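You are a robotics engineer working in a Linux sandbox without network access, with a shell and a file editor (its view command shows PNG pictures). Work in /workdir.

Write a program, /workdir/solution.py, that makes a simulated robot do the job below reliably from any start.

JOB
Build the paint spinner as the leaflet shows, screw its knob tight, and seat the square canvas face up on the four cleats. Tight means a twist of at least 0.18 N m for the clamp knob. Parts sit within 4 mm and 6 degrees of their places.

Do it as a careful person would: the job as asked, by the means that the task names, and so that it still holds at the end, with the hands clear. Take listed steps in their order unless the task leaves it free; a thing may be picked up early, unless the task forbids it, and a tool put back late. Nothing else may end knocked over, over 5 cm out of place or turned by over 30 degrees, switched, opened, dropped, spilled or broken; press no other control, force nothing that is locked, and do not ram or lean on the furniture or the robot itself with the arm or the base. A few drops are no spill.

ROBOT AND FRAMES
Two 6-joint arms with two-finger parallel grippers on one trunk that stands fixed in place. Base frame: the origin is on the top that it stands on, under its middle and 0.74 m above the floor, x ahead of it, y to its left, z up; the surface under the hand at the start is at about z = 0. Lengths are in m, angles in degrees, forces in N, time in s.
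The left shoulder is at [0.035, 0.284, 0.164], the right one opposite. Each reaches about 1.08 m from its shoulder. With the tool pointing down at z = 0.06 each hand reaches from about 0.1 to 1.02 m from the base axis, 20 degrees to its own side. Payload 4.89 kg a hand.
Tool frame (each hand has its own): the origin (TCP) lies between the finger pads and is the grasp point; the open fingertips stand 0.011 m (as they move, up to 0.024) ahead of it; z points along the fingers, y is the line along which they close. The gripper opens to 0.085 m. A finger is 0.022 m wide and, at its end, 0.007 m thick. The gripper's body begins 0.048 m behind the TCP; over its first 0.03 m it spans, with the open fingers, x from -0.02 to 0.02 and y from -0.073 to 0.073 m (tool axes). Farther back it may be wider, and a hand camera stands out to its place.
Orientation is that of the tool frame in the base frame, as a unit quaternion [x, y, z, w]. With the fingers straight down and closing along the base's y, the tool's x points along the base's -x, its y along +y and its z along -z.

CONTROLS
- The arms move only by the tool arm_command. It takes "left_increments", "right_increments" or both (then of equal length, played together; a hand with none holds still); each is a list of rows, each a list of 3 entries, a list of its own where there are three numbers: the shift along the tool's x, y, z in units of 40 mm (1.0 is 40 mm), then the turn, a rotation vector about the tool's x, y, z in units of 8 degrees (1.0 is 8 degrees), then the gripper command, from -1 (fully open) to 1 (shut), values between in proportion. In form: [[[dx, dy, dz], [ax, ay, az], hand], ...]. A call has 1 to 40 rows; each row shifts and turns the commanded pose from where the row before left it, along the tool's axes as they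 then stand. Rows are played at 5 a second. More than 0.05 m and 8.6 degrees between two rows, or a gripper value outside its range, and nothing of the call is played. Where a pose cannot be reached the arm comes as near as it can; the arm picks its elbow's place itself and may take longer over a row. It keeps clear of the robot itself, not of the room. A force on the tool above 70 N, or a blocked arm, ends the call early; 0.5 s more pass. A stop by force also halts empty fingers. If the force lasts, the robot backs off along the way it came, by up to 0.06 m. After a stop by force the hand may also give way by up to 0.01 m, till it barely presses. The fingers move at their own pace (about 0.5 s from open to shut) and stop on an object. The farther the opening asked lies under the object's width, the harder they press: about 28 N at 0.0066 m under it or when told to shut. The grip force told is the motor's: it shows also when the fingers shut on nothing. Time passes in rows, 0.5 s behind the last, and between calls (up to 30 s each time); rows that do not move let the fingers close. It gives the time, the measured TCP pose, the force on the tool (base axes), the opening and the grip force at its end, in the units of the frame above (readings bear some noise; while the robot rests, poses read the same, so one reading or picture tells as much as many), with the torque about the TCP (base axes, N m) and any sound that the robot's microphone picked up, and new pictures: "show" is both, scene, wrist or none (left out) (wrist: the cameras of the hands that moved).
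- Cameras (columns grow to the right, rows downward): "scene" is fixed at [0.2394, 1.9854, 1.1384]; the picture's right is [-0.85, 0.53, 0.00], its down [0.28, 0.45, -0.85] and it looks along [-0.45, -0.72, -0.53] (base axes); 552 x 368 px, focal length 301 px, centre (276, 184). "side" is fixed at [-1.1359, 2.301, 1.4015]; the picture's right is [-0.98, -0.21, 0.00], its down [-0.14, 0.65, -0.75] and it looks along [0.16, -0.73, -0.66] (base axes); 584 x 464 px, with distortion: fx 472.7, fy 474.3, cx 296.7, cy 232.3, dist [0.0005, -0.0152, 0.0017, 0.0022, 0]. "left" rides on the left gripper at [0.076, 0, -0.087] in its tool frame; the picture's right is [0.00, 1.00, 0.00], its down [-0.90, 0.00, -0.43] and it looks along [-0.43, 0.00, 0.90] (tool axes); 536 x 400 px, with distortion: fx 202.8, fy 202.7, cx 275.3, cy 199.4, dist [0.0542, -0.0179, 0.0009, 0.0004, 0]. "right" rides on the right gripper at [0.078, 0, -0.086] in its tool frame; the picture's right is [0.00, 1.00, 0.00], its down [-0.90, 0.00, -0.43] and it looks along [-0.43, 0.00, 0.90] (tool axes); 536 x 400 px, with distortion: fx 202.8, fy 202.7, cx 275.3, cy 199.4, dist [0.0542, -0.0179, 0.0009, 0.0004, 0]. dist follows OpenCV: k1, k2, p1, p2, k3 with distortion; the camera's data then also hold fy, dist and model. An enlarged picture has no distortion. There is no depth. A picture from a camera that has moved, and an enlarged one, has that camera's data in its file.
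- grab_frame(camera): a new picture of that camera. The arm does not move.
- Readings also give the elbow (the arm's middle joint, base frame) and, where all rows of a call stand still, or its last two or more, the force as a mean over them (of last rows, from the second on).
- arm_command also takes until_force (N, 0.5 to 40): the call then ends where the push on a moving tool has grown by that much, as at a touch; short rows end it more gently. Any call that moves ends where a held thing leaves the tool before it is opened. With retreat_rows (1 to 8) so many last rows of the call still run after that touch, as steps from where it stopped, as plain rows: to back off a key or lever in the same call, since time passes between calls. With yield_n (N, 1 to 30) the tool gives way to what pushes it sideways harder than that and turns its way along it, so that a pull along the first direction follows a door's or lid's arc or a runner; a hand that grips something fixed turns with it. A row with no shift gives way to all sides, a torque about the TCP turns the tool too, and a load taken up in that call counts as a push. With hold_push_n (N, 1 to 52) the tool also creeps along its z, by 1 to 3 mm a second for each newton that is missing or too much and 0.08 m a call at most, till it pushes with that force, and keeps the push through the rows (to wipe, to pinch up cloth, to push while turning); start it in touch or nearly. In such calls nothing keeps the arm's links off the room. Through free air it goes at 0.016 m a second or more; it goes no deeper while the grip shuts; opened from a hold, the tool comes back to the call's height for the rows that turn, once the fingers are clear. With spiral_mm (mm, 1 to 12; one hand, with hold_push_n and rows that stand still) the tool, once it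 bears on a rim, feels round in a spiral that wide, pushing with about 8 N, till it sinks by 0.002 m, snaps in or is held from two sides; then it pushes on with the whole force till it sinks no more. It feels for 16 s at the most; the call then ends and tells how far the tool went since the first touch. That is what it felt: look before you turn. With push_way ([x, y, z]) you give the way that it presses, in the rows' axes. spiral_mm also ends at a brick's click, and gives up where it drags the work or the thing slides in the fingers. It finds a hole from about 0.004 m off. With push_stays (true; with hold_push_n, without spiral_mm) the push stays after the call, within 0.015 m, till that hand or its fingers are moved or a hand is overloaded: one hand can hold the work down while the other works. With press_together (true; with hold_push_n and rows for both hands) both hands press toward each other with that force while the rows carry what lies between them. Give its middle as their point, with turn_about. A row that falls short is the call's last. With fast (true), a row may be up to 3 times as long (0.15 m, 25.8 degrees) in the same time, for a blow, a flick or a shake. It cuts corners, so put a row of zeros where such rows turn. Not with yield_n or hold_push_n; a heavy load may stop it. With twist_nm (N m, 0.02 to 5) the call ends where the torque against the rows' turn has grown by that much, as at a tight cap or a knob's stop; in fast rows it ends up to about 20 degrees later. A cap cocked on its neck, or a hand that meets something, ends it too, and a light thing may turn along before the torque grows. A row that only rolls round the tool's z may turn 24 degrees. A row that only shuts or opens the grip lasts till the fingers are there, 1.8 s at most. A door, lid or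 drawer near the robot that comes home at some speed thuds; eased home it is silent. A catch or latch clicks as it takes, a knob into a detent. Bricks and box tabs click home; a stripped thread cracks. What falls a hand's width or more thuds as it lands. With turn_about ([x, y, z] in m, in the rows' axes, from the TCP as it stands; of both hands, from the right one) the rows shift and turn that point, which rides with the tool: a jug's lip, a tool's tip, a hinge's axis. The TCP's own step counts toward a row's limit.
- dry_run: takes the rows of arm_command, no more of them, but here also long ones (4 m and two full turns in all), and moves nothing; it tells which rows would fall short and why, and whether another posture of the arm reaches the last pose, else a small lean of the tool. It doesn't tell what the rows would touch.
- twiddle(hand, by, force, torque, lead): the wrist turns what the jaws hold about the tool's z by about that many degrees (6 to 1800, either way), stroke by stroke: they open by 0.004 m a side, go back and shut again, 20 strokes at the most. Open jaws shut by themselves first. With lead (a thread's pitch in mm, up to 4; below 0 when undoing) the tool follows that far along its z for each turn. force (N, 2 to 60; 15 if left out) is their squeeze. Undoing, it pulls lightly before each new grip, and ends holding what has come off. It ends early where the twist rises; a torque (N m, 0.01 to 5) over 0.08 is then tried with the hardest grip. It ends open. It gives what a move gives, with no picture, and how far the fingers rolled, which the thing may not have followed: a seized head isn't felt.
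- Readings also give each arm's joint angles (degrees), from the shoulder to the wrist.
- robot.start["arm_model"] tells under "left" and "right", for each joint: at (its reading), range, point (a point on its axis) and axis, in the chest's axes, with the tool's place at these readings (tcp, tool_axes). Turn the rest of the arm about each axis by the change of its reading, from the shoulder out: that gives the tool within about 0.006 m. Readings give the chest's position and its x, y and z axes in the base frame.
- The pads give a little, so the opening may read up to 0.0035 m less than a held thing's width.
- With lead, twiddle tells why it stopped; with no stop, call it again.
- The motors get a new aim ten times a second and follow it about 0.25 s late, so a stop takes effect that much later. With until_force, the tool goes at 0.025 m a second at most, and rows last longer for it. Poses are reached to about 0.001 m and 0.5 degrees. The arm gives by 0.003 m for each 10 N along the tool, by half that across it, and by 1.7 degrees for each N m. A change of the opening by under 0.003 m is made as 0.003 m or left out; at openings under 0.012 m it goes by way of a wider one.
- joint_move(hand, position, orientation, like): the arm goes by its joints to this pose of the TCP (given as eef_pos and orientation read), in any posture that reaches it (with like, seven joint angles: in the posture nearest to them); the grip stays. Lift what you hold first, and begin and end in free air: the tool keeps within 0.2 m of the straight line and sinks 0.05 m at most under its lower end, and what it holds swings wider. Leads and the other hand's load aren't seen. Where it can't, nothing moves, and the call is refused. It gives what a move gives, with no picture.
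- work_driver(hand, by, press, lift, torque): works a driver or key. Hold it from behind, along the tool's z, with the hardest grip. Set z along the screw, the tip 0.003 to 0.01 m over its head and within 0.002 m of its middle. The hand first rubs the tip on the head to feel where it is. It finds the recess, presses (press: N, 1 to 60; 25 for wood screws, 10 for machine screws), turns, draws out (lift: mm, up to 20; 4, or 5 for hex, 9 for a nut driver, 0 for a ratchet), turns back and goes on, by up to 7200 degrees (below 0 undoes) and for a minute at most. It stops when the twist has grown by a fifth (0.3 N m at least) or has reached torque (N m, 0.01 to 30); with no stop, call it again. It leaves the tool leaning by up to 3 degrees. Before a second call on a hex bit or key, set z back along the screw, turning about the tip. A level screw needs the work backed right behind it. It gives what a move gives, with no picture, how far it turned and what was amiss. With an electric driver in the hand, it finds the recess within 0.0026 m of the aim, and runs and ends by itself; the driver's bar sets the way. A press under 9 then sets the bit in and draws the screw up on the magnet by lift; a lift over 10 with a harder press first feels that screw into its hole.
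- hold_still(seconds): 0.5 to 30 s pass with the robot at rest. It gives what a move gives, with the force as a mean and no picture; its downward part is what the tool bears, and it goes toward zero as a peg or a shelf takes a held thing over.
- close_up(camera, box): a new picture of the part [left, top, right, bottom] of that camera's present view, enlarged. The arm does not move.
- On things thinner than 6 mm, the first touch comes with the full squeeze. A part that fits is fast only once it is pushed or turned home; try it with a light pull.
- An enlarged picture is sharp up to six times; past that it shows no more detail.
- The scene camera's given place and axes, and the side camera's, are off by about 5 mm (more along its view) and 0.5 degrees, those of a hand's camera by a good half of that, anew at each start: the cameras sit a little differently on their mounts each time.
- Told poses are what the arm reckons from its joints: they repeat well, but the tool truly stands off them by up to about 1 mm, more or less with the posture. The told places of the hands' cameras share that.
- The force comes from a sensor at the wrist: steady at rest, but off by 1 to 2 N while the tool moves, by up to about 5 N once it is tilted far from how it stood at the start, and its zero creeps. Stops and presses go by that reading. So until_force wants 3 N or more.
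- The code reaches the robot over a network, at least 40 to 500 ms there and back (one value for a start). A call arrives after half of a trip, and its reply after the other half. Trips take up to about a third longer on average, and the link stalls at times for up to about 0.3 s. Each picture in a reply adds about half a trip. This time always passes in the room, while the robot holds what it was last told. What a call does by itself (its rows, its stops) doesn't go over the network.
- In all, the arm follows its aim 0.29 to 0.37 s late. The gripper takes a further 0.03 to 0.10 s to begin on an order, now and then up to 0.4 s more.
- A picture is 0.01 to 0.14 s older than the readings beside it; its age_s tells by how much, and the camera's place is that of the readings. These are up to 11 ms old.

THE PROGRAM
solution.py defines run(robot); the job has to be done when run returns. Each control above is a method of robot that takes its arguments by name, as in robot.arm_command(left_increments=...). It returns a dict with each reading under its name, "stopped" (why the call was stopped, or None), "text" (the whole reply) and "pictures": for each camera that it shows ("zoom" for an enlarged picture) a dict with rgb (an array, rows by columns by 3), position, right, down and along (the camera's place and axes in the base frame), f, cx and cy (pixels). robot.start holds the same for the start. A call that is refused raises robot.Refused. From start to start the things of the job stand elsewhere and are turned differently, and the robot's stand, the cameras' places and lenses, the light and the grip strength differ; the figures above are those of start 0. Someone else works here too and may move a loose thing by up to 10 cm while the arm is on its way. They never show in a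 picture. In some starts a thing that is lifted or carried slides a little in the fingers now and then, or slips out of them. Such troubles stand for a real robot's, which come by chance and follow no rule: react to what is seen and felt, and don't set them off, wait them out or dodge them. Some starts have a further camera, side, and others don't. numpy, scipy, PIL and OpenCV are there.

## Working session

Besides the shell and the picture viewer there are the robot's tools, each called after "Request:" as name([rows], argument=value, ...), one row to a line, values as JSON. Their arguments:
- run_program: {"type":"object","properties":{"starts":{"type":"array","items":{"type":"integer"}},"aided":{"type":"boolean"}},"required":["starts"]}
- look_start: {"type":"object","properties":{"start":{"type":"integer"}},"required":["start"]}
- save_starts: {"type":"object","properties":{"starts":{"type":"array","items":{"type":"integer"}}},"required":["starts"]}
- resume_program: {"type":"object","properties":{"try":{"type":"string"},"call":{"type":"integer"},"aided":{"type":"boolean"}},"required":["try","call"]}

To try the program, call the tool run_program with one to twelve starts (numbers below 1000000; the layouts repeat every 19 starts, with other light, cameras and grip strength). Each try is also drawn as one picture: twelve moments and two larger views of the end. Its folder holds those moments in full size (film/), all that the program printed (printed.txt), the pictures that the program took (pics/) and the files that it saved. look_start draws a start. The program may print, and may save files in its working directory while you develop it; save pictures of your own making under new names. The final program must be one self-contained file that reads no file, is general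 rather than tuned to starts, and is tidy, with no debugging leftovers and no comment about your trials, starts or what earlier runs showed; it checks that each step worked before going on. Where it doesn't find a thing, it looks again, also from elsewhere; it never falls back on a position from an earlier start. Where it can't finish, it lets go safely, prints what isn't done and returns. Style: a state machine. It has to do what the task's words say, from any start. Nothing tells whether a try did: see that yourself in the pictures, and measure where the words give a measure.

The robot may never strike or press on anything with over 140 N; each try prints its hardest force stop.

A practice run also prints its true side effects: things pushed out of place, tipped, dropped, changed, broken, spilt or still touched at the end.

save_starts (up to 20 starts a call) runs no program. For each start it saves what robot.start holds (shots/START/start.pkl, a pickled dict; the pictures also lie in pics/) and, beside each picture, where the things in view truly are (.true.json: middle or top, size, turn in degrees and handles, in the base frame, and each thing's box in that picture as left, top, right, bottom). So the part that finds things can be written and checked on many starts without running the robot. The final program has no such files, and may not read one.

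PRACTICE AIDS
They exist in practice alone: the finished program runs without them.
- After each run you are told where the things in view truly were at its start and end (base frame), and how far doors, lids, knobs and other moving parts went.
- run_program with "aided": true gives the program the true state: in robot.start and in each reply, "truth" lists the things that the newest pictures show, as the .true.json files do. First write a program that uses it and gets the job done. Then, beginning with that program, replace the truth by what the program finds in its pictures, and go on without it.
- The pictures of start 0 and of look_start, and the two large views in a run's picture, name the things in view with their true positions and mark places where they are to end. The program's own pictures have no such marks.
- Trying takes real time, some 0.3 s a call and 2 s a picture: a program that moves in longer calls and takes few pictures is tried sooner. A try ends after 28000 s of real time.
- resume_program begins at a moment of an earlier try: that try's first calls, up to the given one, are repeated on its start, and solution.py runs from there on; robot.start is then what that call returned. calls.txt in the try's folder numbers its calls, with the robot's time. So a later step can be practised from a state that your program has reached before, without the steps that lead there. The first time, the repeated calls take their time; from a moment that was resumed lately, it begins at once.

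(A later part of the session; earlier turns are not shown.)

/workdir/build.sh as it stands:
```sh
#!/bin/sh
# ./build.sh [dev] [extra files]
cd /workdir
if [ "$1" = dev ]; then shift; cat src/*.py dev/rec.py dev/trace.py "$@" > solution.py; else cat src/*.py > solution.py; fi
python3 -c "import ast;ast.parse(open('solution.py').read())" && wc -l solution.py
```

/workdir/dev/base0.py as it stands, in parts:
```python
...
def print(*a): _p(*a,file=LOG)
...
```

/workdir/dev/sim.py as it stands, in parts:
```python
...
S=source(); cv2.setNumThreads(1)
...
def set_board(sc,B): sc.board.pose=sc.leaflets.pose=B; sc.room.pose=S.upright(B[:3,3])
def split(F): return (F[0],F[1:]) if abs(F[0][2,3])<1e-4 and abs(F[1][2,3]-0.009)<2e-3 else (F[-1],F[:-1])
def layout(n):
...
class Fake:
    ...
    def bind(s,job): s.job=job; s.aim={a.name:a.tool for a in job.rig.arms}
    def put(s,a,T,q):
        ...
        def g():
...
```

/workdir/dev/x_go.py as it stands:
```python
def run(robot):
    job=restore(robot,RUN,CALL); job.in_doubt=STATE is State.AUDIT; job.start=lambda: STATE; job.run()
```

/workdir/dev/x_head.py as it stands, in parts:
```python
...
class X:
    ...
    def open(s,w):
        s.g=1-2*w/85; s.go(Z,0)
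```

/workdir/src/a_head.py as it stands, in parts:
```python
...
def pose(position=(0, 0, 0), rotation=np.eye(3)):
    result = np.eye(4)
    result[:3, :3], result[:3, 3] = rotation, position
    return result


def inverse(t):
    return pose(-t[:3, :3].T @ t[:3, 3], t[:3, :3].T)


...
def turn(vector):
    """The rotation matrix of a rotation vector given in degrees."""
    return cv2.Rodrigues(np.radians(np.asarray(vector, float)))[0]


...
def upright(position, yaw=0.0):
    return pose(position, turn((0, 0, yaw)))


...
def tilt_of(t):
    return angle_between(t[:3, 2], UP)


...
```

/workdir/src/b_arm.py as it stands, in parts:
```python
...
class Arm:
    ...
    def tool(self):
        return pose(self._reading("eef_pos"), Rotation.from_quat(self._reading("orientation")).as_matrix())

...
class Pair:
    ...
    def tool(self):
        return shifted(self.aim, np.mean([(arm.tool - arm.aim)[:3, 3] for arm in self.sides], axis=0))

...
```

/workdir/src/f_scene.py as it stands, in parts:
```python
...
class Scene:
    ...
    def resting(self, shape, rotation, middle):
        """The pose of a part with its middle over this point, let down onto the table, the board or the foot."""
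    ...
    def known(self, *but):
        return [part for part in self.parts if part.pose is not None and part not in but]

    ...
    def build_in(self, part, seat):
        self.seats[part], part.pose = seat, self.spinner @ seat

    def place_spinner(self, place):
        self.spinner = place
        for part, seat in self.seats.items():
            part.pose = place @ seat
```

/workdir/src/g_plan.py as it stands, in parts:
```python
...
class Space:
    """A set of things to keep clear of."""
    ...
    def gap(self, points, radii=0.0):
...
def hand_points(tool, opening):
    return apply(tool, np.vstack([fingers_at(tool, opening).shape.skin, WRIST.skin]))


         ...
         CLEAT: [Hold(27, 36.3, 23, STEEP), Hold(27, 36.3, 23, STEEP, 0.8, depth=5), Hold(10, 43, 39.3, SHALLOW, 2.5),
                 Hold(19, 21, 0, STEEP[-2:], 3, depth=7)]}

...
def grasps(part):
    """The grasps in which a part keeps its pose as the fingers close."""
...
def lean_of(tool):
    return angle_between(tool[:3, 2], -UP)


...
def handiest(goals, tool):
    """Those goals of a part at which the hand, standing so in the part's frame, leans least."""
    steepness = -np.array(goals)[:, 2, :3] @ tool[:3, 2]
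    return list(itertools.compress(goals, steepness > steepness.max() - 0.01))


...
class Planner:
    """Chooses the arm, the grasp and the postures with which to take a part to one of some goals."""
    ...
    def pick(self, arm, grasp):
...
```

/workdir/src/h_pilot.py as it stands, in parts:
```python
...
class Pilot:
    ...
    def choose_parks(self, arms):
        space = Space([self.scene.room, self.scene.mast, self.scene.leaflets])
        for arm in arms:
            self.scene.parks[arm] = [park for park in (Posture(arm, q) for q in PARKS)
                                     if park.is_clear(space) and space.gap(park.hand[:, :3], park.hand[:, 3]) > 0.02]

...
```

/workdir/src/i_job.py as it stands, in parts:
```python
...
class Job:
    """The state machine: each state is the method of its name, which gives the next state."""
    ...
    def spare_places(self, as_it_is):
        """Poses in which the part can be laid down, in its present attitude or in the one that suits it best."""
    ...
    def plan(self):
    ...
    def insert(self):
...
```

```bash
cd /workdir; export OMP_NUM_THREADS=1 OPENBLAS_NUM_THREADS=1; sed -n 101,130p dev/sim.py | cut -c1-220; cat > dev/t_pinup.py <<'EOF'
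"""plans for a pin-up cleat at random places"""
import sys; sys.path.insert(0,'/workdir/dev')
src=open('/workdir/dev/sim.py').read().split('def simulate')[0]; exec(src)
import collections
C=collections.Counter(); rng=np.random.default_rng(1)
for n in range(19):
    B,P=layout(n); robot=Fake(n); job=S.Job(robot); robot.bind(job); sc=job.scene; set_board(sc,B)
    for p,T in zip(sc.parts,P): p.pose=T
    job.pilot.choose_parks(job.rig.arms); sc.place_spinner(S.upright(sc.foot.pose[:3,3],rng.uniform(0,90)))
    for st,p in zip([s for s in S.LEAFLET if s is not S.TIGHTENING][:9],sc.parts[1:10]): sc.build_in(p,st.seat); job.done.add(st)
    job.done.add(S.TIGHTENING); c=sc.cleats[3]
    for k in range(3):
        while True:
            m=np.array([rng.uniform(.15,.55),rng.uniform(-.45,.45),0]); c.pose=sc.resting(S.CLEAT,S.turn((0,0,rng.uniform(0,360)))@S.turn((0,139,0)),m)
            if S.Space(sc.known(c)+[sc.mast,sc.leaflets]).gap(c.corners)>.01: break
        t=time.process_time()
        try: job.plan(); g=job.grasp_plan; r='w%d lean %d/%d end tilt %d pinch %d'%(g.width*1e3,S.lean_of(job.pick.there.tool),S.lean_of(job.put.there.tool),S.tilt_of(job.put.there.tool@S.inverse(g.tool)),g.leeway>.003)
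        except S.Trouble as e: r=str(e)
        C[r]+=1
print(C)
EOF
python3 dev/t_pinup.py
```

```text
                if job.detour: out.append(('pinch ' if job.grasp_plan.leeway>.004 else 'detour ')+job.part.name)
                if verbose: print('plan',job.part.name,(job.part.middle*1e3).round(),job.arm.name,'cost %.1f+%.1f lean %d/%d w %d'%(job.pick.cost,job.put.cost,S.lean_of(job.pick.there.tool),S.lean_of(job.put.there.tool),
            return r
        setattr(job,name,g)
    for st in S.State:
        if st is not S.State.END: wrap(st.name.lower())
    S.MOST_TROUBLES=4
    try: job.run()
    except KeyboardInterrupt: return job
    except Exception: out.append(traceback.format_exc())
    done=not job.to_do; msgs=[m for m in dict.fromkeys(out) if 'is built' not in m and 'Not done' not in m]
    return '%d %s t%d cpu%d %s %s'%(n,'ok' if done else 'FAIL',robot.r['time_s'],time.process_time()-t0,['%s%s'%(m,' x%d'%out.count(m) if out.count(m)>1 else '') for m in msgs] or '',' '.join('%s:%s'%('/'.join(k),v) for 
if __name__=='__main__':
    from multiprocessing import Pool
    N=[]
    for a in sys.argv[1].split(','): N+=list(range(int(a.split('-')[0]),int(a.split('-')[-1])+1))
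    if '-v' in sys.argv:
        for n in N: print(simulate(n,True))
    else:
        with Pool(2) as Pl:
            clean=[]
            for o in Pl.imap(simulate,N):
                if len(o.replace('carry//joint_move:0','').replace('finish//joint_move:0','').split())>4: print(o[:400],flush=True)
                else: clean.append([int(o.split()[2][1:]),int(o.split()[3][3:])])
            print('clean',len(clean),'of',len(N),'time,cpu',np.mean(clean,0) if clean else '')
Counter({'w27 lean 18/40 end tilt 80 pinch 0': 10, 'w27 lean 19/40 end tilt 80 pinch 0': 9, 'w27 lean 0/0 end tilt 139 pinch 1': 5, 'w27 lean 19/40 end tilt 79 pinch 0': 5, 'w27 lean 14/14 end tilt 139 pinch 1': 3, 'w28 lean 0/0 end tilt 139 pinch 1': 3, 'w34 lean 0/0 end tilt 139 pinch 1': 2, 'w34 lean 14/14 end tilt 139 pinch 1': 2, 'w27 lean 15/15 end tilt 138 pinch 1': 2, 'w31 lean 0/0 end tilt 139 pinch 1': 2, 'w28 lean 29/29 end tilt 139 pinch 1': 1, 'w27 lean 29/29 end tilt 139 pinch 1': 1, 'w28 lean 14/14 end tilt 139 pinch 1': 1, 'w27 lean 18/40 end tilt 79 pinch 0': 1, 'w28 lean 0/0 end tilt 138 pinch 1': 1, 'w34 lean 29/29 end tilt 138 pinch 1': 1, 'w36 lean 0/0 end tilt 139 pinch 1': 1, 'w27 lean 14/15 end tilt 138 pinch 1': 1, 'w31 lean 29/29 end tilt 139 pinch 1': 1, 'w32 lean 19/19 end tilt 139 pinch 1': 1, 'w36 lean 14/15 end tilt 139 pinch 1': 1, 'w27 lean 18/39 end tilt 79 pinch 0': 1, 'w36 lean 14/14 end tilt 139 pinch 1': 1, 'w34 lean 29/29 end tilt 139 pinch 1': 1})
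```

```bash
cd /workdir; export OMP_NUM_THREADS=1 OPENBLAS_NUM_THREADS=1; sed -i 's/Hold(19, 21, 0, STEEP\[-2:\], 3, depth=7)/Hold(19, 22, 0, STEEP[-2:], 3, depth=4)/' src/g_plan.py; python3 dev/t_pinup.py
```

```text
Counter({'w27 lean 18/40 end tilt 80 pinch 0': 10, 'w27 lean 19/40 end tilt 80 pinch 0': 9, 'w27 lean 19/40 end tilt 79 pinch 0': 5, 'w27 lean 14/14 end tilt 139 pinch 1': 3, 'w19 lean 18/40 end tilt 80 pinch 0': 3, 'w28 lean 0/0 end tilt 139 pinch 1': 3, 'w27 lean 0/0 end tilt 139 pinch 1': 2, 'w19 lean 19/40 end tilt 80 pinch 0': 2, 'w34 lean 14/14 end tilt 139 pinch 1': 2, 'w27 lean 15/15 end tilt 138 pinch 1': 2, 'w28 lean 29/29 end tilt 139 pinch 1': 1, 'w27 lean 29/29 end tilt 139 pinch 1': 1, 'w19 lean 18/40 end tilt 79 pinch 0': 1, 'w27 lean 18/40 end tilt 79 pinch 0': 1, 'w19 lean 19/40 end tilt 79 pinch 0': 1, 'w34 lean 29/29 end tilt 138 pinch 1': 1, 'w36 lean 0/0 end tilt 139 pinch 1': 1, 'w19 lean 34/25 end tilt 79 pinch 0': 1, 'w27 lean 14/15 end tilt 138 pinch 1': 1, 'w31 lean 29/29 end tilt 139 pinch 1': 1, 'w32 lean 19/19 end tilt 139 pinch 1': 1, 'w34 lean 0/0 end tilt 139 pinch 1': 1, 'w36 lean 14/15 end tilt 139 pinch 1': 1, 'w27 lean 18/39 end tilt 79 pinch 0': 1, 'w36 lean 14/14 end tilt 139 pinch 1': 1, 'w34 lean 29/29 end tilt 139 pinch 1': 1})
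```

```bash
cd /workdir; export OMP_NUM_THREADS=1 OPENBLAS_NUM_THREADS=1; python3 - <<'EOF'
s=open('dev/t_pinup.py').read()
s=s.replace("        C[r]+=1\n","""        C[r[-7:]]+=1
        if 'pinch 1' in r and '-v' in sys.argv:
            pl=S.Planner(sc,c); G=job.spare_places(False); D=collections.Counter()
            for g in S.grasps(c):
                for a in job.rig.arms:
                    k=pl.pick(a,g)
                    if k:
                        e=S.handiest(G,g.tool)[0]@g.tool
                        D['w%d %d/%d gap %.1f'%(g.width*1e3,S.lean_of(k.there.tool),S.lean_of(e),1e3*pl.fixed.gap(S.hand_points(e,g.width+.01)))]+=1
            print(n,(c.middle*1e3).round(),len(G),dict(D))
""").replace("range(19)","range(int(sys.argv[1]))")
open('dev/t_pinup.py','w').write(s)
EOF
python3 dev/t_pinup.py 5 -v; sed -n '/^def hand_points/,/^class Posture/p' src/g_plan.py; sed -n '/^class Space/,/^def sphere_gap/p' src/g_plan.py; grep -n -A8 "^def fingers_at" src/*.py
```

```text
0 [275. -69.  28.] 18 {'w19 22/42 gap -1.9': 4, 'w19 29/49 gap -2.7': 2, 'w19 41/38 gap -4.3': 1, 'w19 38/58 gap -4.2': 1, 'w19 49/51 gap -3.9': 1, 'w19 38/58 gap -4.5': 1}
0 [314.  45.  28.] 18 {'w19 49/51 gap -3.4': 2, 'w19 49/51 gap -3.9': 2}
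1 [271. -42.  28.] 18 {}
1 [ 366. -201.   28.] 18 {}
2 [461. 102.  28.] 18 {'w19 38/58 gap -4.2': 2, 'w19 29/49 gap -2.7': 2}
2 [166.  26.  19.] 18 {'w19 29/49 gap -2.7': 2, 'w19 38/58 gap -4.2': 1, 'w19 49/51 gap -3.9': 1, 'w19 49/51 gap -3.4': 1, 'w19 38/58 gap -4.5': 1}
3 [254. 306.  28.] 18 {'w19 49/51 gap -3.4': 1, 'w19 38/58 gap -4.5': 2, 'w19 29/49 gap -2.7': 4, 'w19 36/29 gap -0.1': 2, 'w19 22/42 gap -1.9': 2, 'w19 38/58 gap -4.2': 2, 'w19 49/51 gap -3.9': 1}
Counter({'pinch 0': 8, 'pinch 1': 7})
def hand_points(tool, opening):
    return apply(tool, np.vstack([fingers_at(tool, opening).shape.skin, WRIST.skin]))


class Posture:
class Space:
    """A set of things to keep clear of."""

    def __init__(self, things):
        solids = [(solid, thing.pose) for thing in things for solid in thing.shape.solids]
        self.planes = [solid.planes @ inverse(place) for solid, place in solids]
        corners = [apply(place, solid.corners) for solid, place in solids]
        self.low = np.reshape([points.min(0) for points in corners], (-1, 3))
        self.high = np.reshape([points.max(0) for points in corners], (-1, 3))

    def gap(self, points, radii=0.0):
        radii = np.broadcast_to(radii, len(points))
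        gap, pad = FAR, FAR + radii.max()
        for k in np.flatnonzero(np.all((self.low < points.max(0) + pad) & (self.high > points.min(0) - pad), axis=1)):
            near = np.all((points > self.low[k] - pad) & (points < self.high[k] + pad), axis=1)
            if near.any():
                distances = (points[near] @ self.planes[k][:, :3].T + self.planes[k][:, 3]).max(1)
                gap = min(gap, (distances - radii[near]).min())
        return gap


def sphere_gap(a, b):
src/d_shapes.py:248:def fingers_at(tool, opening):
src/d_shapes.py-249-    return Thing(finger_shape(int(np.clip(round(opening / MM), 0, 85))), tool)
```

```bash
cd /workdir; export OMP_NUM_THREADS=1 OPENBLAS_NUM_THREADS=1; python3 - <<'EOF'
s=open('dev/t_pinup.py').read()
i=s.index("        t=time.process_time()")
s=s[:i]+"""        job.moved=set(); job.shunned=[]; r=[]
        for _ in range(5):
            try: job.plan()
            except S.Trouble as e: r.append('none'); break
            g=job.grasp_plan
            if not job.detour: r.append('direct'); break
            c.pose=job.put.there.tool@S.inverse(g.tool); c.pose=sc.resting(c.shape,c.pose[:3,:3],c.middle); r.append('t%d'%round(S.tilt_of(c.pose),-1))
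            if S.tilt_of(c.pose)<110: job.moved.add(c)
        C[' '.join(r)]+=1
print(C)
"""
open('dev/t_pinup.py','w').write(s)
EOF
python3 dev/t_pinup.py 19
```

```text
Counter({'t80 direct': 34, 't140 t80 direct': 22, 't140 t140 t80 direct': 1})
```

```bash
cd /workdir; echo "RUN,CALL,STATE='082_start90',299,State.AUDIT" > /tmp/p.py; ./build.sh dev dev/resume.py /tmp/p.py dev/x_go.py
```

```text
2708 solution.py
```

Request:
resume_program(try="082_start90", call=299)

```text
start 90: the program ran to its end; ended at 1327 s after 345 calls; force stops 0; side effects: none; picture: runs/085_start90/film.png
truly, at the start (base frame, m): spinner foot middle [0.331, -0.058, 0.037], turned 144.0 degrees; spinner hub middle [0.209, 0.27, 0.039], turned -144.0 degrees; lower arm middle [0.34, 0.265, 0.015], turned -81.0 degrees; upper arm middle [0.483, 0.248, 0.015], turned -94.0 degrees; canvas cleat middle [0.476, 0.074, 0.033], turned -109.0 degrees; canvas cleat middle [0.478, -0.295, 0.033], turned -16.0 degrees; square canvas middle [0.44, -0.285, 0.085], turned -90.0 degrees; spinner leaflet middle [0.634, -0.029, 0.133], turned -90.0 degrees; mailer leaflet middle [0.624, 0.485, 0.133], turned -90.0 degrees; spinner board middle [0.355, -0.035, 0.017], turned -90.0 degrees
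truly, at the end (base frame, m): spinner foot middle [0.331, -0.058, 0.037], turned 144.0 degrees; spinner hub middle [0.332, -0.058, 0.073], turned -174.0 degrees; lower arm middle [0.332, -0.058, 0.081], turned 6.0 degrees; upper arm middle [0.332, -0.059, 0.081], turned -83.0 degrees; brass washer middle [0.331, -0.058, 0.089], turned -71.0 degrees; canvas cleat middle [0.263, -0.066, 0.1], turned -36.0 degrees; canvas cleat middle [0.401, -0.051, 0.1], turned 39.0 degrees; canvas cleat middle [0.735, -0.497, 0.019], turned -120.0 degrees; canvas cleat middle [0.34, -0.127, 0.1], turned -141.0 degrees; square canvas middle [0.44, -0.285, 0.085], turned -90.0 degrees; clamp knob middle [0.332, -0.058, 0.099], turned 144.0 degrees
APPROACH: the cleat is not where it was
APPROACH: the cleat is not where it was
APPROACH: the cleat lies otherwise than it seemed to
GRASP: the fingers did not close on the cleat as they should
APPROACH: the cleat is not where it was
APPROACH: the cleat lies otherwise than it seemed to
PLAN: there is no way to take hold of the cleat
PLAN: there is no way to take hold of the cleat
PLAN: there is no way to take hold of the cleat
PLAN: there is no way to take hold of the cleat
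PLAN: there is no way to take hold of the cleat
PLAN: there is no way to take hold of the cleat
PLAN: there is no way to take hold of the cleat
Not done: put in a cleat; seat the canvas
```

```bash
cd /workdir; cut -c1-150 runs/085_start90/log.txt | sed -n 8,58p
```

```text
SURVEY cleat #306 t751 cpu2
     [('cleat', ([629, -380, 19], 138)), ('canvas', ([440, -285, 85], 90))]
PLAN cleat #350 t828 cpu3
    plan right detour cost 1.7+0.3 lean 0/0 w 27 [ -10.   25.  110.  136.   90. -133.] [ 48.  36.  90. 126.  90.  65.]
APPROACH cleat #350 t828 cpu4
    inspect v24 sh 0.74 False cleat [ 662.6 -422.5   18.7] t139 y120 
TROUBLE approach the cleat is not where it was
RECOVER cleat #355 t839 cpu5
PLAN cleat #355 t839 cpu5
    plan right detour cost 1.4+0.3 lean 0/0 w 27 [-13.  29. 105. 133.  90.  47.] [ 48.  36.  90. 126.  90.  68.]
APPROACH cleat #355 t839 cpu6
    inspect v26 sh 0.86 False cleat [ 677.2 -440.2   20.5] t137 y123 
TROUBLE approach the cleat is not where it was
RECOVER cleat #359 t849 cpu6
PLAN cleat #359 t849 cpu6
    plan right detour cost 2.1+1.0 lean 14/15 w 27 [-12.  27. 113. 154.  96.  25.] [ 54.  35.  94. 134. 104.  70.]
APPROACH cleat #359 t849 cpu7
    inspect v27 sh 0.86 True cleat [ 683.2 -448.8   20. ] t138 y123 
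TROUBLE approach the cleat lies otherwise than it seemed to
RECOVER cleat #362 t855 cpu8
PLAN cleat #362 t855 cpu8
    plan right detour cost 2.1+1.0 lean 15/14 w 27 [-12.  28. 112. 154.  96.  24.] [ 54.  35.  94. 134. 104.  70.]
APPROACH cleat #362 t855 cpu9
    inspect v28 sh 0.85 True cleat [ 688.2 -454.9   20. ] t138 y123 
GRASP cleat #365 t858 cpu9
  #367 arm_com right {'until_force': 5} [0.6789, -0.4505, 0.03] F [1.2, -0.5, 0.3] w 0.0451  
TROUBLE grasp the fingers did not close on the cleat as they should
RECOVER cleat #370 t870 cpu9
PLAN cleat #370 t870 cpu9
    plan right detour cost 2.5+1.0 lean 14/14 w 34 [-18.  27. 113. 155.  85. -20.] [ 54.  35.  93. 134. 104.  70.]
APPROACH cleat #370 t870 cpu10
    inspect v30 sh 0.80 False cleat [ 718.2 -487.7   19.4] t139 y-161 
TROUBLE approach the cleat is not where it was
RECOVER cleat #375 t878 cpu10
PLAN cleat #375 t878 cpu10
    plan right detour cost 5.2+2.1 lean 32/32 w 26 [-27.  31. 118. 172.  68. -18.] [ 59.  36. 102. 155. 117.  79.]
APPROACH cleat #375 t878 cpu11
    inspect v31 sh 0.84 True cleat [ 736.2 -497.1   18.5] t141 y-156 
TROUBLE approach the cleat lies otherwise than it seemed to
RECOVER cleat #378 t884 cpu12
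PLAN cleat #378 t884 cpu12
TROUBLE plan there is no way to take hold of the cleat
RECOVER cleat #378 t884 cpu12
SURVEY cleat #378 t884 cpu12
     [('cleat', ([737, -496, 19], 141)), ('canvas', ([440, -285, 85], 90))]
PLAN cleat #422 t960 cpu13
TROUBLE plan there is no way to take hold of the cleat
RECOVER cleat #422 t960 cpu14
SURVEY cleat #422 t960 cpu14
     [('cleat', ([736, -496, 19], 141)), ('canvas', ([440, -285, 85], 90))]
PLAN cleat #466 t1032 cpu15
```

```bash
cd /workdir; ./build.sh; cp solution.py keep/final_v2.py; awk 'length>120' solution.py
```

```text
2594 solution.py
```

Request:
run_program(starts=[100,101,102,103,104,105,106,107,108,109,110,111])

```text
start 100: the program ran to its end; ended at 932 s after 396 calls; force stops 0; side effects: none; picture: runs/086_start100/film.png
truly, at the start (base frame, m): spinner foot middle [0.271, -0.031, 0.037], turned 163.0 degrees; spinner hub middle [0.073, 0.1, 0.03], turned 37.0 degrees; lower arm middle [0.295, 0.28, 0.015], turned -90.0 degrees; upper arm middle [0.355, 0.28, 0.015], turned -90.0 degrees; canvas cleat middle [0.403, 0.008, 0.033], turned 45.0 degrees; canvas cleat middle [0.465, -0.274, 0.033], turned -21.0 degrees; square canvas middle [0.39, -0.235, 0.085], turned -90.0 degrees; spinner leaflet middle [0.58, 0.015, 0.133], turned -90.0 degrees; mailer leaflet middle [0.573, 0.535, 0.133], turned -90.0 degrees
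truly, at the end (base frame, m): spinner foot middle [0.271, -0.031, 0.037], turned 163.0 degrees; thrust bearing middle [0.27, -0.031, 0.038], turned -92.0 degrees; spinner hub middle [0.271, -0.031, 0.073], turned 173.0 degrees; lower arm middle [0.271, -0.031, 0.081], turned 173.0 degrees; upper arm middle [0.271, -0.032, 0.081], turned -96.0 degrees; canvas cleat middle [0.263, -0.1, 0.1], turned -168.0 degrees; canvas cleat middle [0.279, 0.038, 0.1], turned 110.0 degrees; square canvas middle [0.271, -0.031, 0.122], turned -142.0 degrees
GRASP: the fingers did not close on the bearing as they should
APPROACH: the bearing is not where it was
The spinner is built, its knob is tight and the canvas is seated.

start 101: the program ran to its end; ended at 848 s after 381 calls; force stops 0; side effects: none; picture: runs/086_start101/film.png
truly, at the start (base frame, m): spinner foot middle [0.425, 0.055, 0.037], turned -18.0 degrees; spinner hub middle [0.194, 0.356, 0.039], turned -55.0 degrees; lower arm middle [0.335, 0.329, 0.015], turned -90.0 degrees; upper arm middle [0.41, 0.39, 0.015], turned -89.0 degrees; canvas cleat middle [0.384, -0.148, 0.033], turned 106.0 degrees; canvas cleat middle [0.388, -0.195, 0.033], turned 80.0 degrees; canvas cleat middle [0.408, -0.318, 0.033], turned 14.0 degrees; canvas cleat middle [0.336, -0.238, 0.033], turned -156.0 degrees; square canvas middle [0.43, -0.186, 0.085], turned -90.0 degrees; spinner leaflet middle [0.635, 0.043, 0.133], turned -89.0 degrees; spinner board middle [0.345, 0.064, 0.017], turned -90.0 degrees; mailer leaflet middle [0.624, 0.585, 0.133], turned -90.0 degrees
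truly, at the end (base frame, m): spinner foot middle [0.425, 0.055, 0.037], turned -18.0 degrees; thrust bearing middle [0.425, 0.055, 0.038], turned -12.0 degrees; spinner hub middle [0.425, 0.055, 0.073], turned -48.0 degrees; lower arm middle [0.425, 0.055, 0.081], turned -137.0 degrees; upper arm middle [0.425, 0.055, 0.081], turned -49.0 degrees; canvas cleat middle [0.476, 0.102, 0.1], turned 58.0 degrees; canvas cleat middle [0.374, 0.009, 0.1], turned 29.0 degrees; square canvas middle [0.426, 0.056, 0.122], turned 87.0 degrees
The spinner is built, its knob is tight and the canvas is seated.

start 102: the program ran to its end; ended at 1223 s after 737 calls; force stops 0; side effects: sp knob on the floor; picture: runs/086_start102/film.png
truly, at the start (base frame, m): spinner foot middle [0.27, 0.015, 0.037], turned -90.0 degrees; thrust bearing middle [0.124, 0.295, 0.009], turned -46.0 degrees; spinner hub middle [0.156, 0.205, 0.039], turned -168.0 degrees; lower arm middle [0.295, 0.28, 0.015], turned -90.0 degrees; upper arm middle [0.38, 0.264, 0.015], turned 101.0 degrees; brass washer middle [0.195, -0.165, 0.019], turned -90.0 degrees; canvas cleat middle [0.398, 0.038, 0.033], turned 103.0 degrees; canvas cleat middle [0.294, -0.375, 0.033], turned -101.0 degrees; canvas cleat middle [0.465, -0.29, 0.033], turned -68.0 degrees; canvas cleat middle [0.321, -0.241, 0.033], turned -100.0 degrees; square canvas middle [0.39, -0.235, 0.085], turned -90.0 degrees; clamp knob middle [-0.01, -0.121, 0.008], turned 108.0 degrees; mailer leaflet middle [0.574, 0.535, 0.133], turned -90.0 degrees; spinner leaflet middle [0.585, -0.008, 0.133], turned -90.0 degrees
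truly, at the end (base frame, m): spinner foot middle [0.27, 0.015, 0.037], turned -90.0 degrees; thrust bearing middle [0.27, 0.015, 0.038], turned -149.0 degrees; spinner hub middle [0.27, 0.015, 0.073], turned -131.0 degrees; lower arm middle [0.27, 0.014, 0.081], turned -41.0 degrees; upper arm middle [0.27, 0.014, 0.081], turned -131.0 degrees; brass washer middle [0.271, 0.015, 0.089], turned -41.0 degrees; canvas cleat middle [0.398, 0.038, 0.033], turned 103.0 degrees; canvas cleat middle [0.294, -0.375, 0.033], turned -101.0 degrees; canvas cleat middle [0.465, -0.29, 0.033], turned -68.0 degrees; canvas cleat middle [0.321, -0.241, 0.033], turned -100.0 degrees; square canvas middle [0.39, -0.235, 0.085], turned -90.0 degrees; clamp knob middle [-0.331, 0.231, -0.732], turned 171.0 degrees
APPROACH: the bearing lies otherwise than it seemed to
CARRY: the knob slipped out of the fingers
SURVEY: not found: knob
SURVEY: not found: knob
SURVEY: not found: knob
SURVEY: not found: knob
SURVEY: not found: knob
SURVEY: not found: knob
SURVEY: not found: knob
SURVEY: not found: knob
SURVEY: not found: knob
SURVEY: not found: knob
SURVEY: not found: knob
SURVEY: not found: knob
Not done: start the knob on the stud; screw the knob tight; put in a cleat; put in a cleat; put in a cleat; put in a cleat; seat the canvas

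start 103: the program ran to its end; ended at 900 s after 378 calls; force stops 0; side effects: none; picture: runs/086_start103/film.png
truly, at the start (base frame, m): spinner foot middle [0.329, 0.129, 0.037], turned 126.0 degrees; spinner hub middle [0.193, 0.395, 0.039], turned 105.0 degrees; lower arm middle [0.321, 0.394, 0.015], turned -88.0 degrees; upper arm middle [0.405, 0.417, 0.015], turned -73.0 degrees; canvas cleat middle [0.476, 0.164, 0.033], turned 105.0 degrees; canvas cleat middle [0.375, -0.27, 0.033], turned -16.0 degrees; canvas cleat middle [0.415, -0.319, 0.033], turned 149.0 degrees; canvas cleat middle [0.361, -0.325, 0.033], turned 116.0 degrees; square canvas middle [0.44, -0.185, 0.085], turned -90.0 degrees; mailer leaflet middle [0.624, 0.585, 0.133], turned -90.0 degrees; spinner leaflet middle [0.63, 0.065, 0.133], turned -90.0 degrees; spinner board middle [0.355, 0.065, 0.017], turned -90.0 degrees
truly, at the end (base frame, m): spinner foot middle [0.329, 0.129, 0.037], turned 126.0 degrees; thrust bearing middle [0.329, 0.129, 0.038], turned 102.0 degrees; spinner hub middle [0.329, 0.13, 0.073], turned 53.0 degrees; lower arm middle [0.328, 0.13, 0.081], turned -36.0 degrees; upper arm middle [0.329, 0.13, 0.081], turned 52.0 degrees; canvas cleat middle [0.371, 0.184, 0.1], turned -157.0 degrees; canvas cleat middle [0.287, 0.075, 0.1], turned -87.0 degrees; square canvas middle [0.329, 0.13, 0.122], turned -172.0 degrees
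The spinner is built, its knob is tight and the canvas is seated.

start 104: the program ran to its end; ended at 941 s after 401 calls; force stops 0; side effects: none; picture: runs/086_start104/film.png
truly, at the start (base frame, m): spinner foot middle [0.402, 0.075, 0.037], turned -179.0 degrees; thrust bearing middle [0.174, 0.421, 0.014], turned -111.0 degrees; spinner hub middle [0.203, 0.095, 0.039], turned -47.0 degrees; lower arm middle [0.295, 0.33, 0.015], turned -90.0 degrees; upper arm middle [0.393, 0.343, 0.015], turned 107.0 degrees; brass washer middle [0.195, -0.115, 0.019], turned -90.0 degrees; canvas cleat middle [0.285, -0.033, 0.033], turned 169.0 degrees; canvas cleat middle [0.311, -0.34, 0.033], turned 146.0 degrees; canvas cleat middle [0.325, -0.219, 0.033], turned -151.0 degrees; canvas cleat middle [0.324, -0.292, 0.033], turned -167.0 degrees; square canvas middle [0.39, -0.185, 0.085], turned -90.0 degrees; clamp knob middle [0.106, 0.086, 0.008], turned 102.0 degrees; spinner leaflet middle [0.585, 0.057, 0.133], turned -90.0 degrees; spinner board middle [0.305, 0.065, 0.017], turned -90.0 degrees; mailer leaflet middle [0.574, 0.585, 0.133], turned -90.0 degrees
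truly, at the end (base frame, m): spinner foot middle [0.402, 0.075, 0.037], turned -179.0 degrees; thrust bearing middle [0.402, 0.075, 0.038], turned 18.0 degrees; spinner hub middle [0.402, 0.075, 0.073], turned -97.0 degrees; lower arm middle [0.402, 0.075, 0.081], turned 173.0 degrees; upper arm middle [0.402, 0.075, 0.081], turned 84.0 degrees; brass washer middle [0.402, 0.075, 0.089], turned -119.0 degrees; canvas cleat middle [0.409, 0.144, 0.1], turned 178.0 degrees; canvas cleat middle [0.471, 0.068, 0.1], turned -132.0 degrees; canvas cleat middle [0.394, 0.006, 0.1], turned -86.0 degrees; square canvas middle [0.402, 0.076, 0.122], turned 129.0 degrees; clamp knob middle [0.402, 0.075, 0.099], turned -109.0 degrees
INSERT: the cleat did not go onto its seat
The spinner is built, its knob is tight and the canvas is seated.

start 105: the program ran to its end; ended at 946 s after 398 calls; force stops 0; side effects: none; picture: runs/086_start105/film.png
truly, at the start (base frame, m): spinner foot middle [0.416, -0.014, 0.037], turned 122.0 degrees; spinner hub middle [0.192, 0.343, 0.039], turned 116.0 degrees; lower arm middle [0.337, 0.341, 0.015], turned -103.0 degrees; upper arm middle [0.437, 0.332, 0.015], turned -105.0 degrees; canvas cleat middle [0.383, -0.17, 0.033], turned -154.0 degrees; canvas cleat middle [0.498, -0.258, 0.033], turned 177.0 degrees; canvas cleat middle [0.378, -0.308, 0.021], turned 93.0 degrees; square canvas middle [0.44, -0.235, 0.085], turned -90.0 degrees; spinner leaflet middle [0.63, 0.015, 0.133], turned -90.0 degrees; mailer leaflet middle [0.624, 0.535, 0.133], turned -90.0 degrees
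truly, at the end (base frame, m): spinner foot middle [0.416, -0.014, 0.037], turned 122.0 degrees; thrust bearing middle [0.416, -0.014, 0.038], turned -69.0 degrees; spinner hub middle [0.416, -0.014, 0.073], turned 48.0 degrees; lower arm middle [0.416, -0.014, 0.081], turned -132.0 degrees; upper arm middle [0.416, -0.014, 0.081], turned -41.0 degrees; canvas cleat middle [0.364, 0.031, 0.1], turned -106.0 degrees; canvas cleat middle [0.469, -0.06, 0.1], turned 76.0 degrees; square canvas middle [0.416, -0.014, 0.122], turned 94.0 degrees
The spinner is built, its knob is tight and the canvas is seated.

start 106: the program ran to its end; ended at 989 s after 382 calls; force stops 0; side effects: none; picture: runs/086_start106/film.png
truly, at the start (base frame, m): spinner foot middle [0.302, -0.07, 0.037], turned -147.0 degrees; thrust bearing middle [0.13, -0.2, 0.011], turned -139.0 degrees; spinner hub middle [0.21, 0.264, 0.039], turned -56.0 degrees; lower arm middle [0.294, 0.302, 0.015], turned 96.0 degrees; upper arm middle [0.367, 0.173, 0.015], turned 96.0 degrees; brass washer middle [0.192, -0.252, 0.019], turned -90.0 degrees; canvas cleat middle [0.271, -0.195, 0.033], turned -74.0 degrees; canvas cleat middle [0.314, -0.319, 0.033], turned 25.0 degrees; canvas cleat middle [0.296, -0.472, 0.033], turned -93.0 degrees; canvas cleat middle [0.447, -0.367, 0.033], turned 141.0 degrees; square canvas middle [0.387, -0.321, 0.085], turned -90.0 degrees; spinner leaflet middle [0.58, -0.085, 0.133], turned -90.0 degrees; mailer leaflet middle [0.574, 0.435, 0.133], turned -90.0 degrees; spinner board middle [0.301, -0.072, 0.017], turned -90.0 degrees
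truly, at the end (base frame, m): spinner foot middle [0.302, -0.07, 0.037], turned -147.0 degrees; thrust bearing middle [0.301, -0.069, 0.038], turned 175.0 degrees; spinner hub middle [0.301, -0.069, 0.073], turned -58.0 degrees; lower arm middle [0.302, -0.069, 0.081], turned 122.0 degrees; upper arm middle [0.301, -0.069, 0.081], turned -147.0 degrees; canvas cleat middle [0.338, -0.128, 0.1], turned 44.0 degrees; square canvas middle [0.302, -0.069, 0.122], turned -13.0 degrees; mailer leaflet middle [0.574, 0.435, 0.133], turned -90.0 degrees
FINISH: a pose is out of reach
The spinner is built, its knob is tight and the canvas is seated.

start 107: the program ran to its end; ended at 919 s after 381 calls; force stops 0; side effects: none; picture: runs/086_start107/film.png
truly, at the start (base frame, m): spinner foot middle [0.382, 0.072, 0.037], turned -180.0 degrees; thrust bearing middle [0.226, -0.03, 0.014], turned -60.0 degrees; spinner hub middle [0.244, 0.365, 0.039], turned -49.0 degrees; lower arm middle [0.332, 0.303, 0.015], turned -95.0 degrees; upper arm middle [0.436, 0.329, 0.015], turned -92.0 degrees; brass washer middle [0.235, -0.195, 0.019], turned -89.0 degrees; canvas cleat middle [0.35, -0.12, 0.033], turned -122.0 degrees; canvas cleat middle [0.388, -0.266, 0.033], turned 158.0 degrees; canvas cleat middle [0.321, -0.374, 0.033], turned -148.0 degrees; canvas cleat middle [0.374, -0.322, 0.033], turned -172.0 degrees; square canvas middle [0.431, -0.263, 0.085], turned -89.0 degrees; clamp knob middle [0.264, -0.371, 0.017], turned -124.0 degrees; spinner leaflet middle [0.629, -0.037, 0.133], turned -89.0 degrees; mailer leaflet middle [0.624, 0.485, 0.133], turned -90.0 degrees; spinner board middle [0.344, -0.014, 0.017], turned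 -89.0 degrees
truly, at the end (base frame, m): spinner foot middle [0.382, 0.072, 0.037], turned -180.0 degrees; thrust bearing middle [0.381, 0.072, 0.038], turned -26.0 degrees; spinner hub middle [0.381, 0.072, 0.073], turned 46.0 degrees; lower arm middle [0.381, 0.072, 0.081], turned -45.0 degrees; upper arm middle [0.381, 0.072, 0.081], turned 47.0 degrees; canvas cleat middle [0.431, 0.024, 0.1], turned -168.0 degrees; canvas cleat middle [0.429, 0.123, 0.1], turned 113.0 degrees; square canvas middle [0.382, 0.072, 0.122], turned -178.0 degrees
The spinner is built, its knob is tight and the canvas is seated.

start 108: the program ran to its end; ended at 1068 s after 409 calls; force stops 0; side effects: none; picture: runs/086_start108/film.png
truly, at the start (base frame, m): spinner foot middle [0.37, 0.095, 0.037], turned 82.0 degrees; thrust bearing middle [0.248, 0.383, 0.014], turned -134.0 degrees; spinner hub middle [0.111, 0.154, 0.03], turned -112.0 degrees; lower arm middle [0.345, 0.33, 0.015], turned -90.0 degrees; upper arm middle [0.405, 0.33, 0.015], turned -90.0 degrees; canvas cleat middle [0.334, -0.032, 0.033], turned -96.0 degrees; canvas cleat middle [0.379, -0.225, 0.033], turned 96.0 degrees; canvas cleat middle [0.486, -0.275, 0.033], turned 173.0 degrees; canvas cleat middle [0.412, -0.309, 0.033], turned -94.0 degrees; square canvas middle [0.44, -0.185, 0.085], turned -90.0 degrees; spinner leaflet middle [0.635, 0.05, 0.133], turned -89.0 degrees; spinner board middle [0.355, 0.065, 0.017], turned -90.0 degrees; mailer leaflet middle [0.624, 0.585, 0.133], turned -90.0 degrees
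truly, at the end (base frame, m): spinner foot middle [0.37, 0.095, 0.037], turned 82.0 degrees; thrust bearing middle [0.37, 0.095, 0.038], turned 151.0 degrees; spinner hub middle [0.37, 0.095, 0.073], turned -146.0 degrees; lower arm middle [0.37, 0.095, 0.081], turned -56.0 degrees; upper arm middle [0.37, 0.095, 0.081], turned -145.0 degrees; canvas cleat middle [0.409, 0.038, 0.1], turned -93.0 degrees; canvas cleat middle [0.313, 0.055, 0.1], turned 42.0 degrees; canvas cleat middle [0.427, 0.135, 0.1], turned 105.0 degrees; square canvas middle [0.37, 0.096, 0.122], turned 170.0 degrees
APPROACH: the bearing is not where it was
APPROACH: the lower arm lies otherwise than it seemed to
GRASP: the upper arm slipped out of the fingers
The spinner is built, its knob is tight and the canvas is seated.

start 109: the program ran to its end; ended at 1324 s after 629 calls; force stops 0; side effects: none; picture: runs/086_start109/film.png
truly, at the start (base frame, m): spinner foot middle [0.331, -0.058, 0.037], turned 144.0 degrees; spinner hub middle [0.209, 0.27, 0.039], turned -144.0 degrees; lower arm middle [0.34, 0.265, 0.015], turned -81.0 degrees; upper arm middle [0.483, 0.248, 0.015], turned -94.0 degrees; canvas cleat middle [0.476, 0.074, 0.033], turned -109.0 degrees; canvas cleat middle [0.338, -0.421, 0.033], turned -128.0 degrees; canvas cleat middle [0.478, -0.295, 0.033], turned -16.0 degrees; square canvas middle [0.44, -0.285, 0.085], turned -90.0 degrees; clamp knob middle [0.177, -0.316, 0.01], turned 43.0 degrees; spinner leaflet middle [0.634, -0.029, 0.133], turned -90.0 degrees; spinner board middle [0.355, -0.035, 0.017], turned -90.0 degrees; mailer leaflet middle [0.624, 0.485, 0.133], turned -90.0 degrees
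truly, at the end (base frame, m): spinner foot middle [0.331, -0.058, 0.037], turned 144.0 degrees; thrust bearing middle [0.286, 0.064, 0.024], turned -16.0 degrees; spinner hub middle [0.209, 0.27, 0.039], turned -144.0 degrees; lower arm middle [0.34, 0.265, 0.015], turned -81.0 degrees; upper arm middle [0.483, 0.248, 0.015], turned -94.0 degrees; brass washer middle [0.245, -0.215, 0.019], turned -90.0 degrees; canvas cleat middle [0.476, 0.074, 0.033], turned -109.0 degrees; canvas cleat middle [0.338, -0.421, 0.033], turned -128.0 degrees; canvas cleat middle [0.478, -0.295, 0.033], turned -16.0 degrees; canvas cleat middle [0.369, -0.336, 0.033], turned 174.0 degrees; square canvas middle [0.44, -0.285, 0.085], turned -90.0 degrees; clamp knob middle [0.177, -0.316, 0.01], turned 43.0 degrees
CARRY: the bearing slipped out of the fingers
SURVEY: not found: bearing
SURVEY: not found: bearing
SURVEY: not found: bearing
SURVEY: not found: bearing
SURVEY: not found: bearing
SURVEY: not found: bearing
SURVEY: not found: bearing
SURVEY: not found: bearing
SURVEY: not found: bearing
SURVEY: not found: bearing
SURVEY: not found: bearing
SURVEY: not found: bearing
Not done: slide the bearing onto the spindle; set the hub on the bearing; lay the lower arm into the hub; lay the upper arm across it; put the washer on the stud; start the knob on the stud; screw the knob tight; put in a cleat; put in a cleat; put in a cleat; put in a cleat; seat the canvas

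start 110: the program ran to its end; ended at 888 s after 403 calls; force stops 0; side effects: none; picture: runs/086_start110/film.png
truly, at the start (base frame, m): spinner foot middle [0.303, 0.042, 0.037], turned -73.0 degrees; thrust bearing middle [0.162, 0.064, 0.014], turned 104.0 degrees; spinner hub middle [0.228, 0.419, 0.039], turned -85.0 degrees; lower arm middle [0.295, 0.33, 0.015], turned -90.0 degrees; upper arm middle [0.337, 0.319, 0.015], turned -88.0 degrees; brass washer middle [0.195, -0.115, 0.019], turned -90.0 degrees; canvas cleat middle [0.436, 0.026, 0.033], turned 60.0 degrees; canvas cleat middle [0.343, -0.291, 0.033], turned 179.0 degrees; canvas cleat middle [0.273, -0.353, 0.024], turned 59.0 degrees; canvas cleat middle [0.329, -0.208, 0.033], turned -169.0 degrees; square canvas middle [0.39, -0.185, 0.085], turned -90.0 degrees; clamp knob middle [0.052, -0.082, 0.008], turned 177.0 degrees; mailer leaflet middle [0.574, 0.585, 0.133], turned -90.0 degrees; spinner leaflet middle [0.58, 0.065, 0.133], turned -90.0 degrees; spinner board middle [0.305, 0.065, 0.017], turned -90.0 degrees
truly, at the end (base frame, m): spinner foot middle [0.303, 0.042, 0.037], turned -73.0 degrees; thrust bearing middle [0.303, 0.042, 0.038], turned 86.0 degrees; spinner hub middle [0.303, 0.042, 0.073], turned -143.0 degrees; lower arm middle [0.302, 0.042, 0.081], turned -54.0 degrees; upper arm middle [0.302, 0.042, 0.081], turned -142.0 degrees; canvas cleat middle [0.357, 0.083, 0.1], turned 124.0 degrees; canvas cleat middle [0.247, 0.0, 0.1], turned -38.0 degrees; square canvas middle [0.301, 0.042, 0.122], turned 171.0 degrees
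APPROACH: the washer is not where it was
GRASP: the fingers did not close on the cleat as they should
APPROACH: the cleat is not where it was
The spinner is built, its knob is tight and the canvas is seated.

start 111: the program ran to its end; ended at 1210 s after 743 calls; force stops 0; side effects: none; picture: runs/086_start111/film.png
truly, at the start (base frame, m): spinner foot middle [0.325, -0.009, 0.037], turned 101.0 degrees; spinner hub middle [0.213, 0.374, 0.039], turned -114.0 degrees; lower arm middle [0.345, 0.28, 0.015], turned -90.0 degrees; upper arm middle [0.439, 0.299, 0.015], turned -63.0 degrees; canvas cleat middle [0.402, -0.204, 0.033], turned 96.0 degrees; canvas cleat middle [0.481, -0.295, 0.033], turned 21.0 degrees; canvas cleat middle [0.388, -0.308, 0.033], turned -63.0 degrees; square canvas middle [0.44, -0.235, 0.085], turned -90.0 degrees; spinner leaflet middle [0.637, 0.017, 0.133], turned -90.0 degrees; spinner board middle [0.355, 0.015, 0.017], turned -90.0 degrees
truly, at the end (base frame, m): spinner foot middle [0.325, -0.009, 0.037], turned 101.0 degrees; spinner hub middle [0.325, -0.009, 0.073], turned 5.0 degrees; lower arm middle [0.326, -0.009, 0.081], turned 5.0 degrees; upper arm middle [0.325, -0.01, 0.081], turned -85.0 degrees; brass washer middle [0.325, -0.01, 0.089], turned -46.0 degrees; canvas cleat middle [0.402, -0.204, 0.033], turned 96.0 degrees; canvas cleat middle [0.481, -0.295, 0.033], turned 21.0 degrees; canvas cleat middle [0.388, -0.308, 0.033], turned -63.0 degrees; canvas cleat middle [0.335, -0.372, 0.033], turned 39.0 degrees; square canvas middle [0.44, -0.235, 0.085], turned -90.0 degrees; clamp knob middle [0.316, -0.001, 0.103], turned -134.0 degrees
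CHECK: the knob does not sit in its place
SURVEY: not found: knob
SURVEY: not found: knob
SURVEY: not found: knob
SURVEY: not found: knob
SURVEY: not found: knob
SURVEY: not found: knob
SURVEY: not found: knob
SURVEY: not found: knob
SURVEY: not found: knob
SURVEY: not found: knob
SURVEY: not found: knob
SURVEY: not found: knob
Not done: start the knob on the stud; screw the knob tight; put in a cleat; put in a cleat; put in a cleat; put in a cleat; seat the canvas
```

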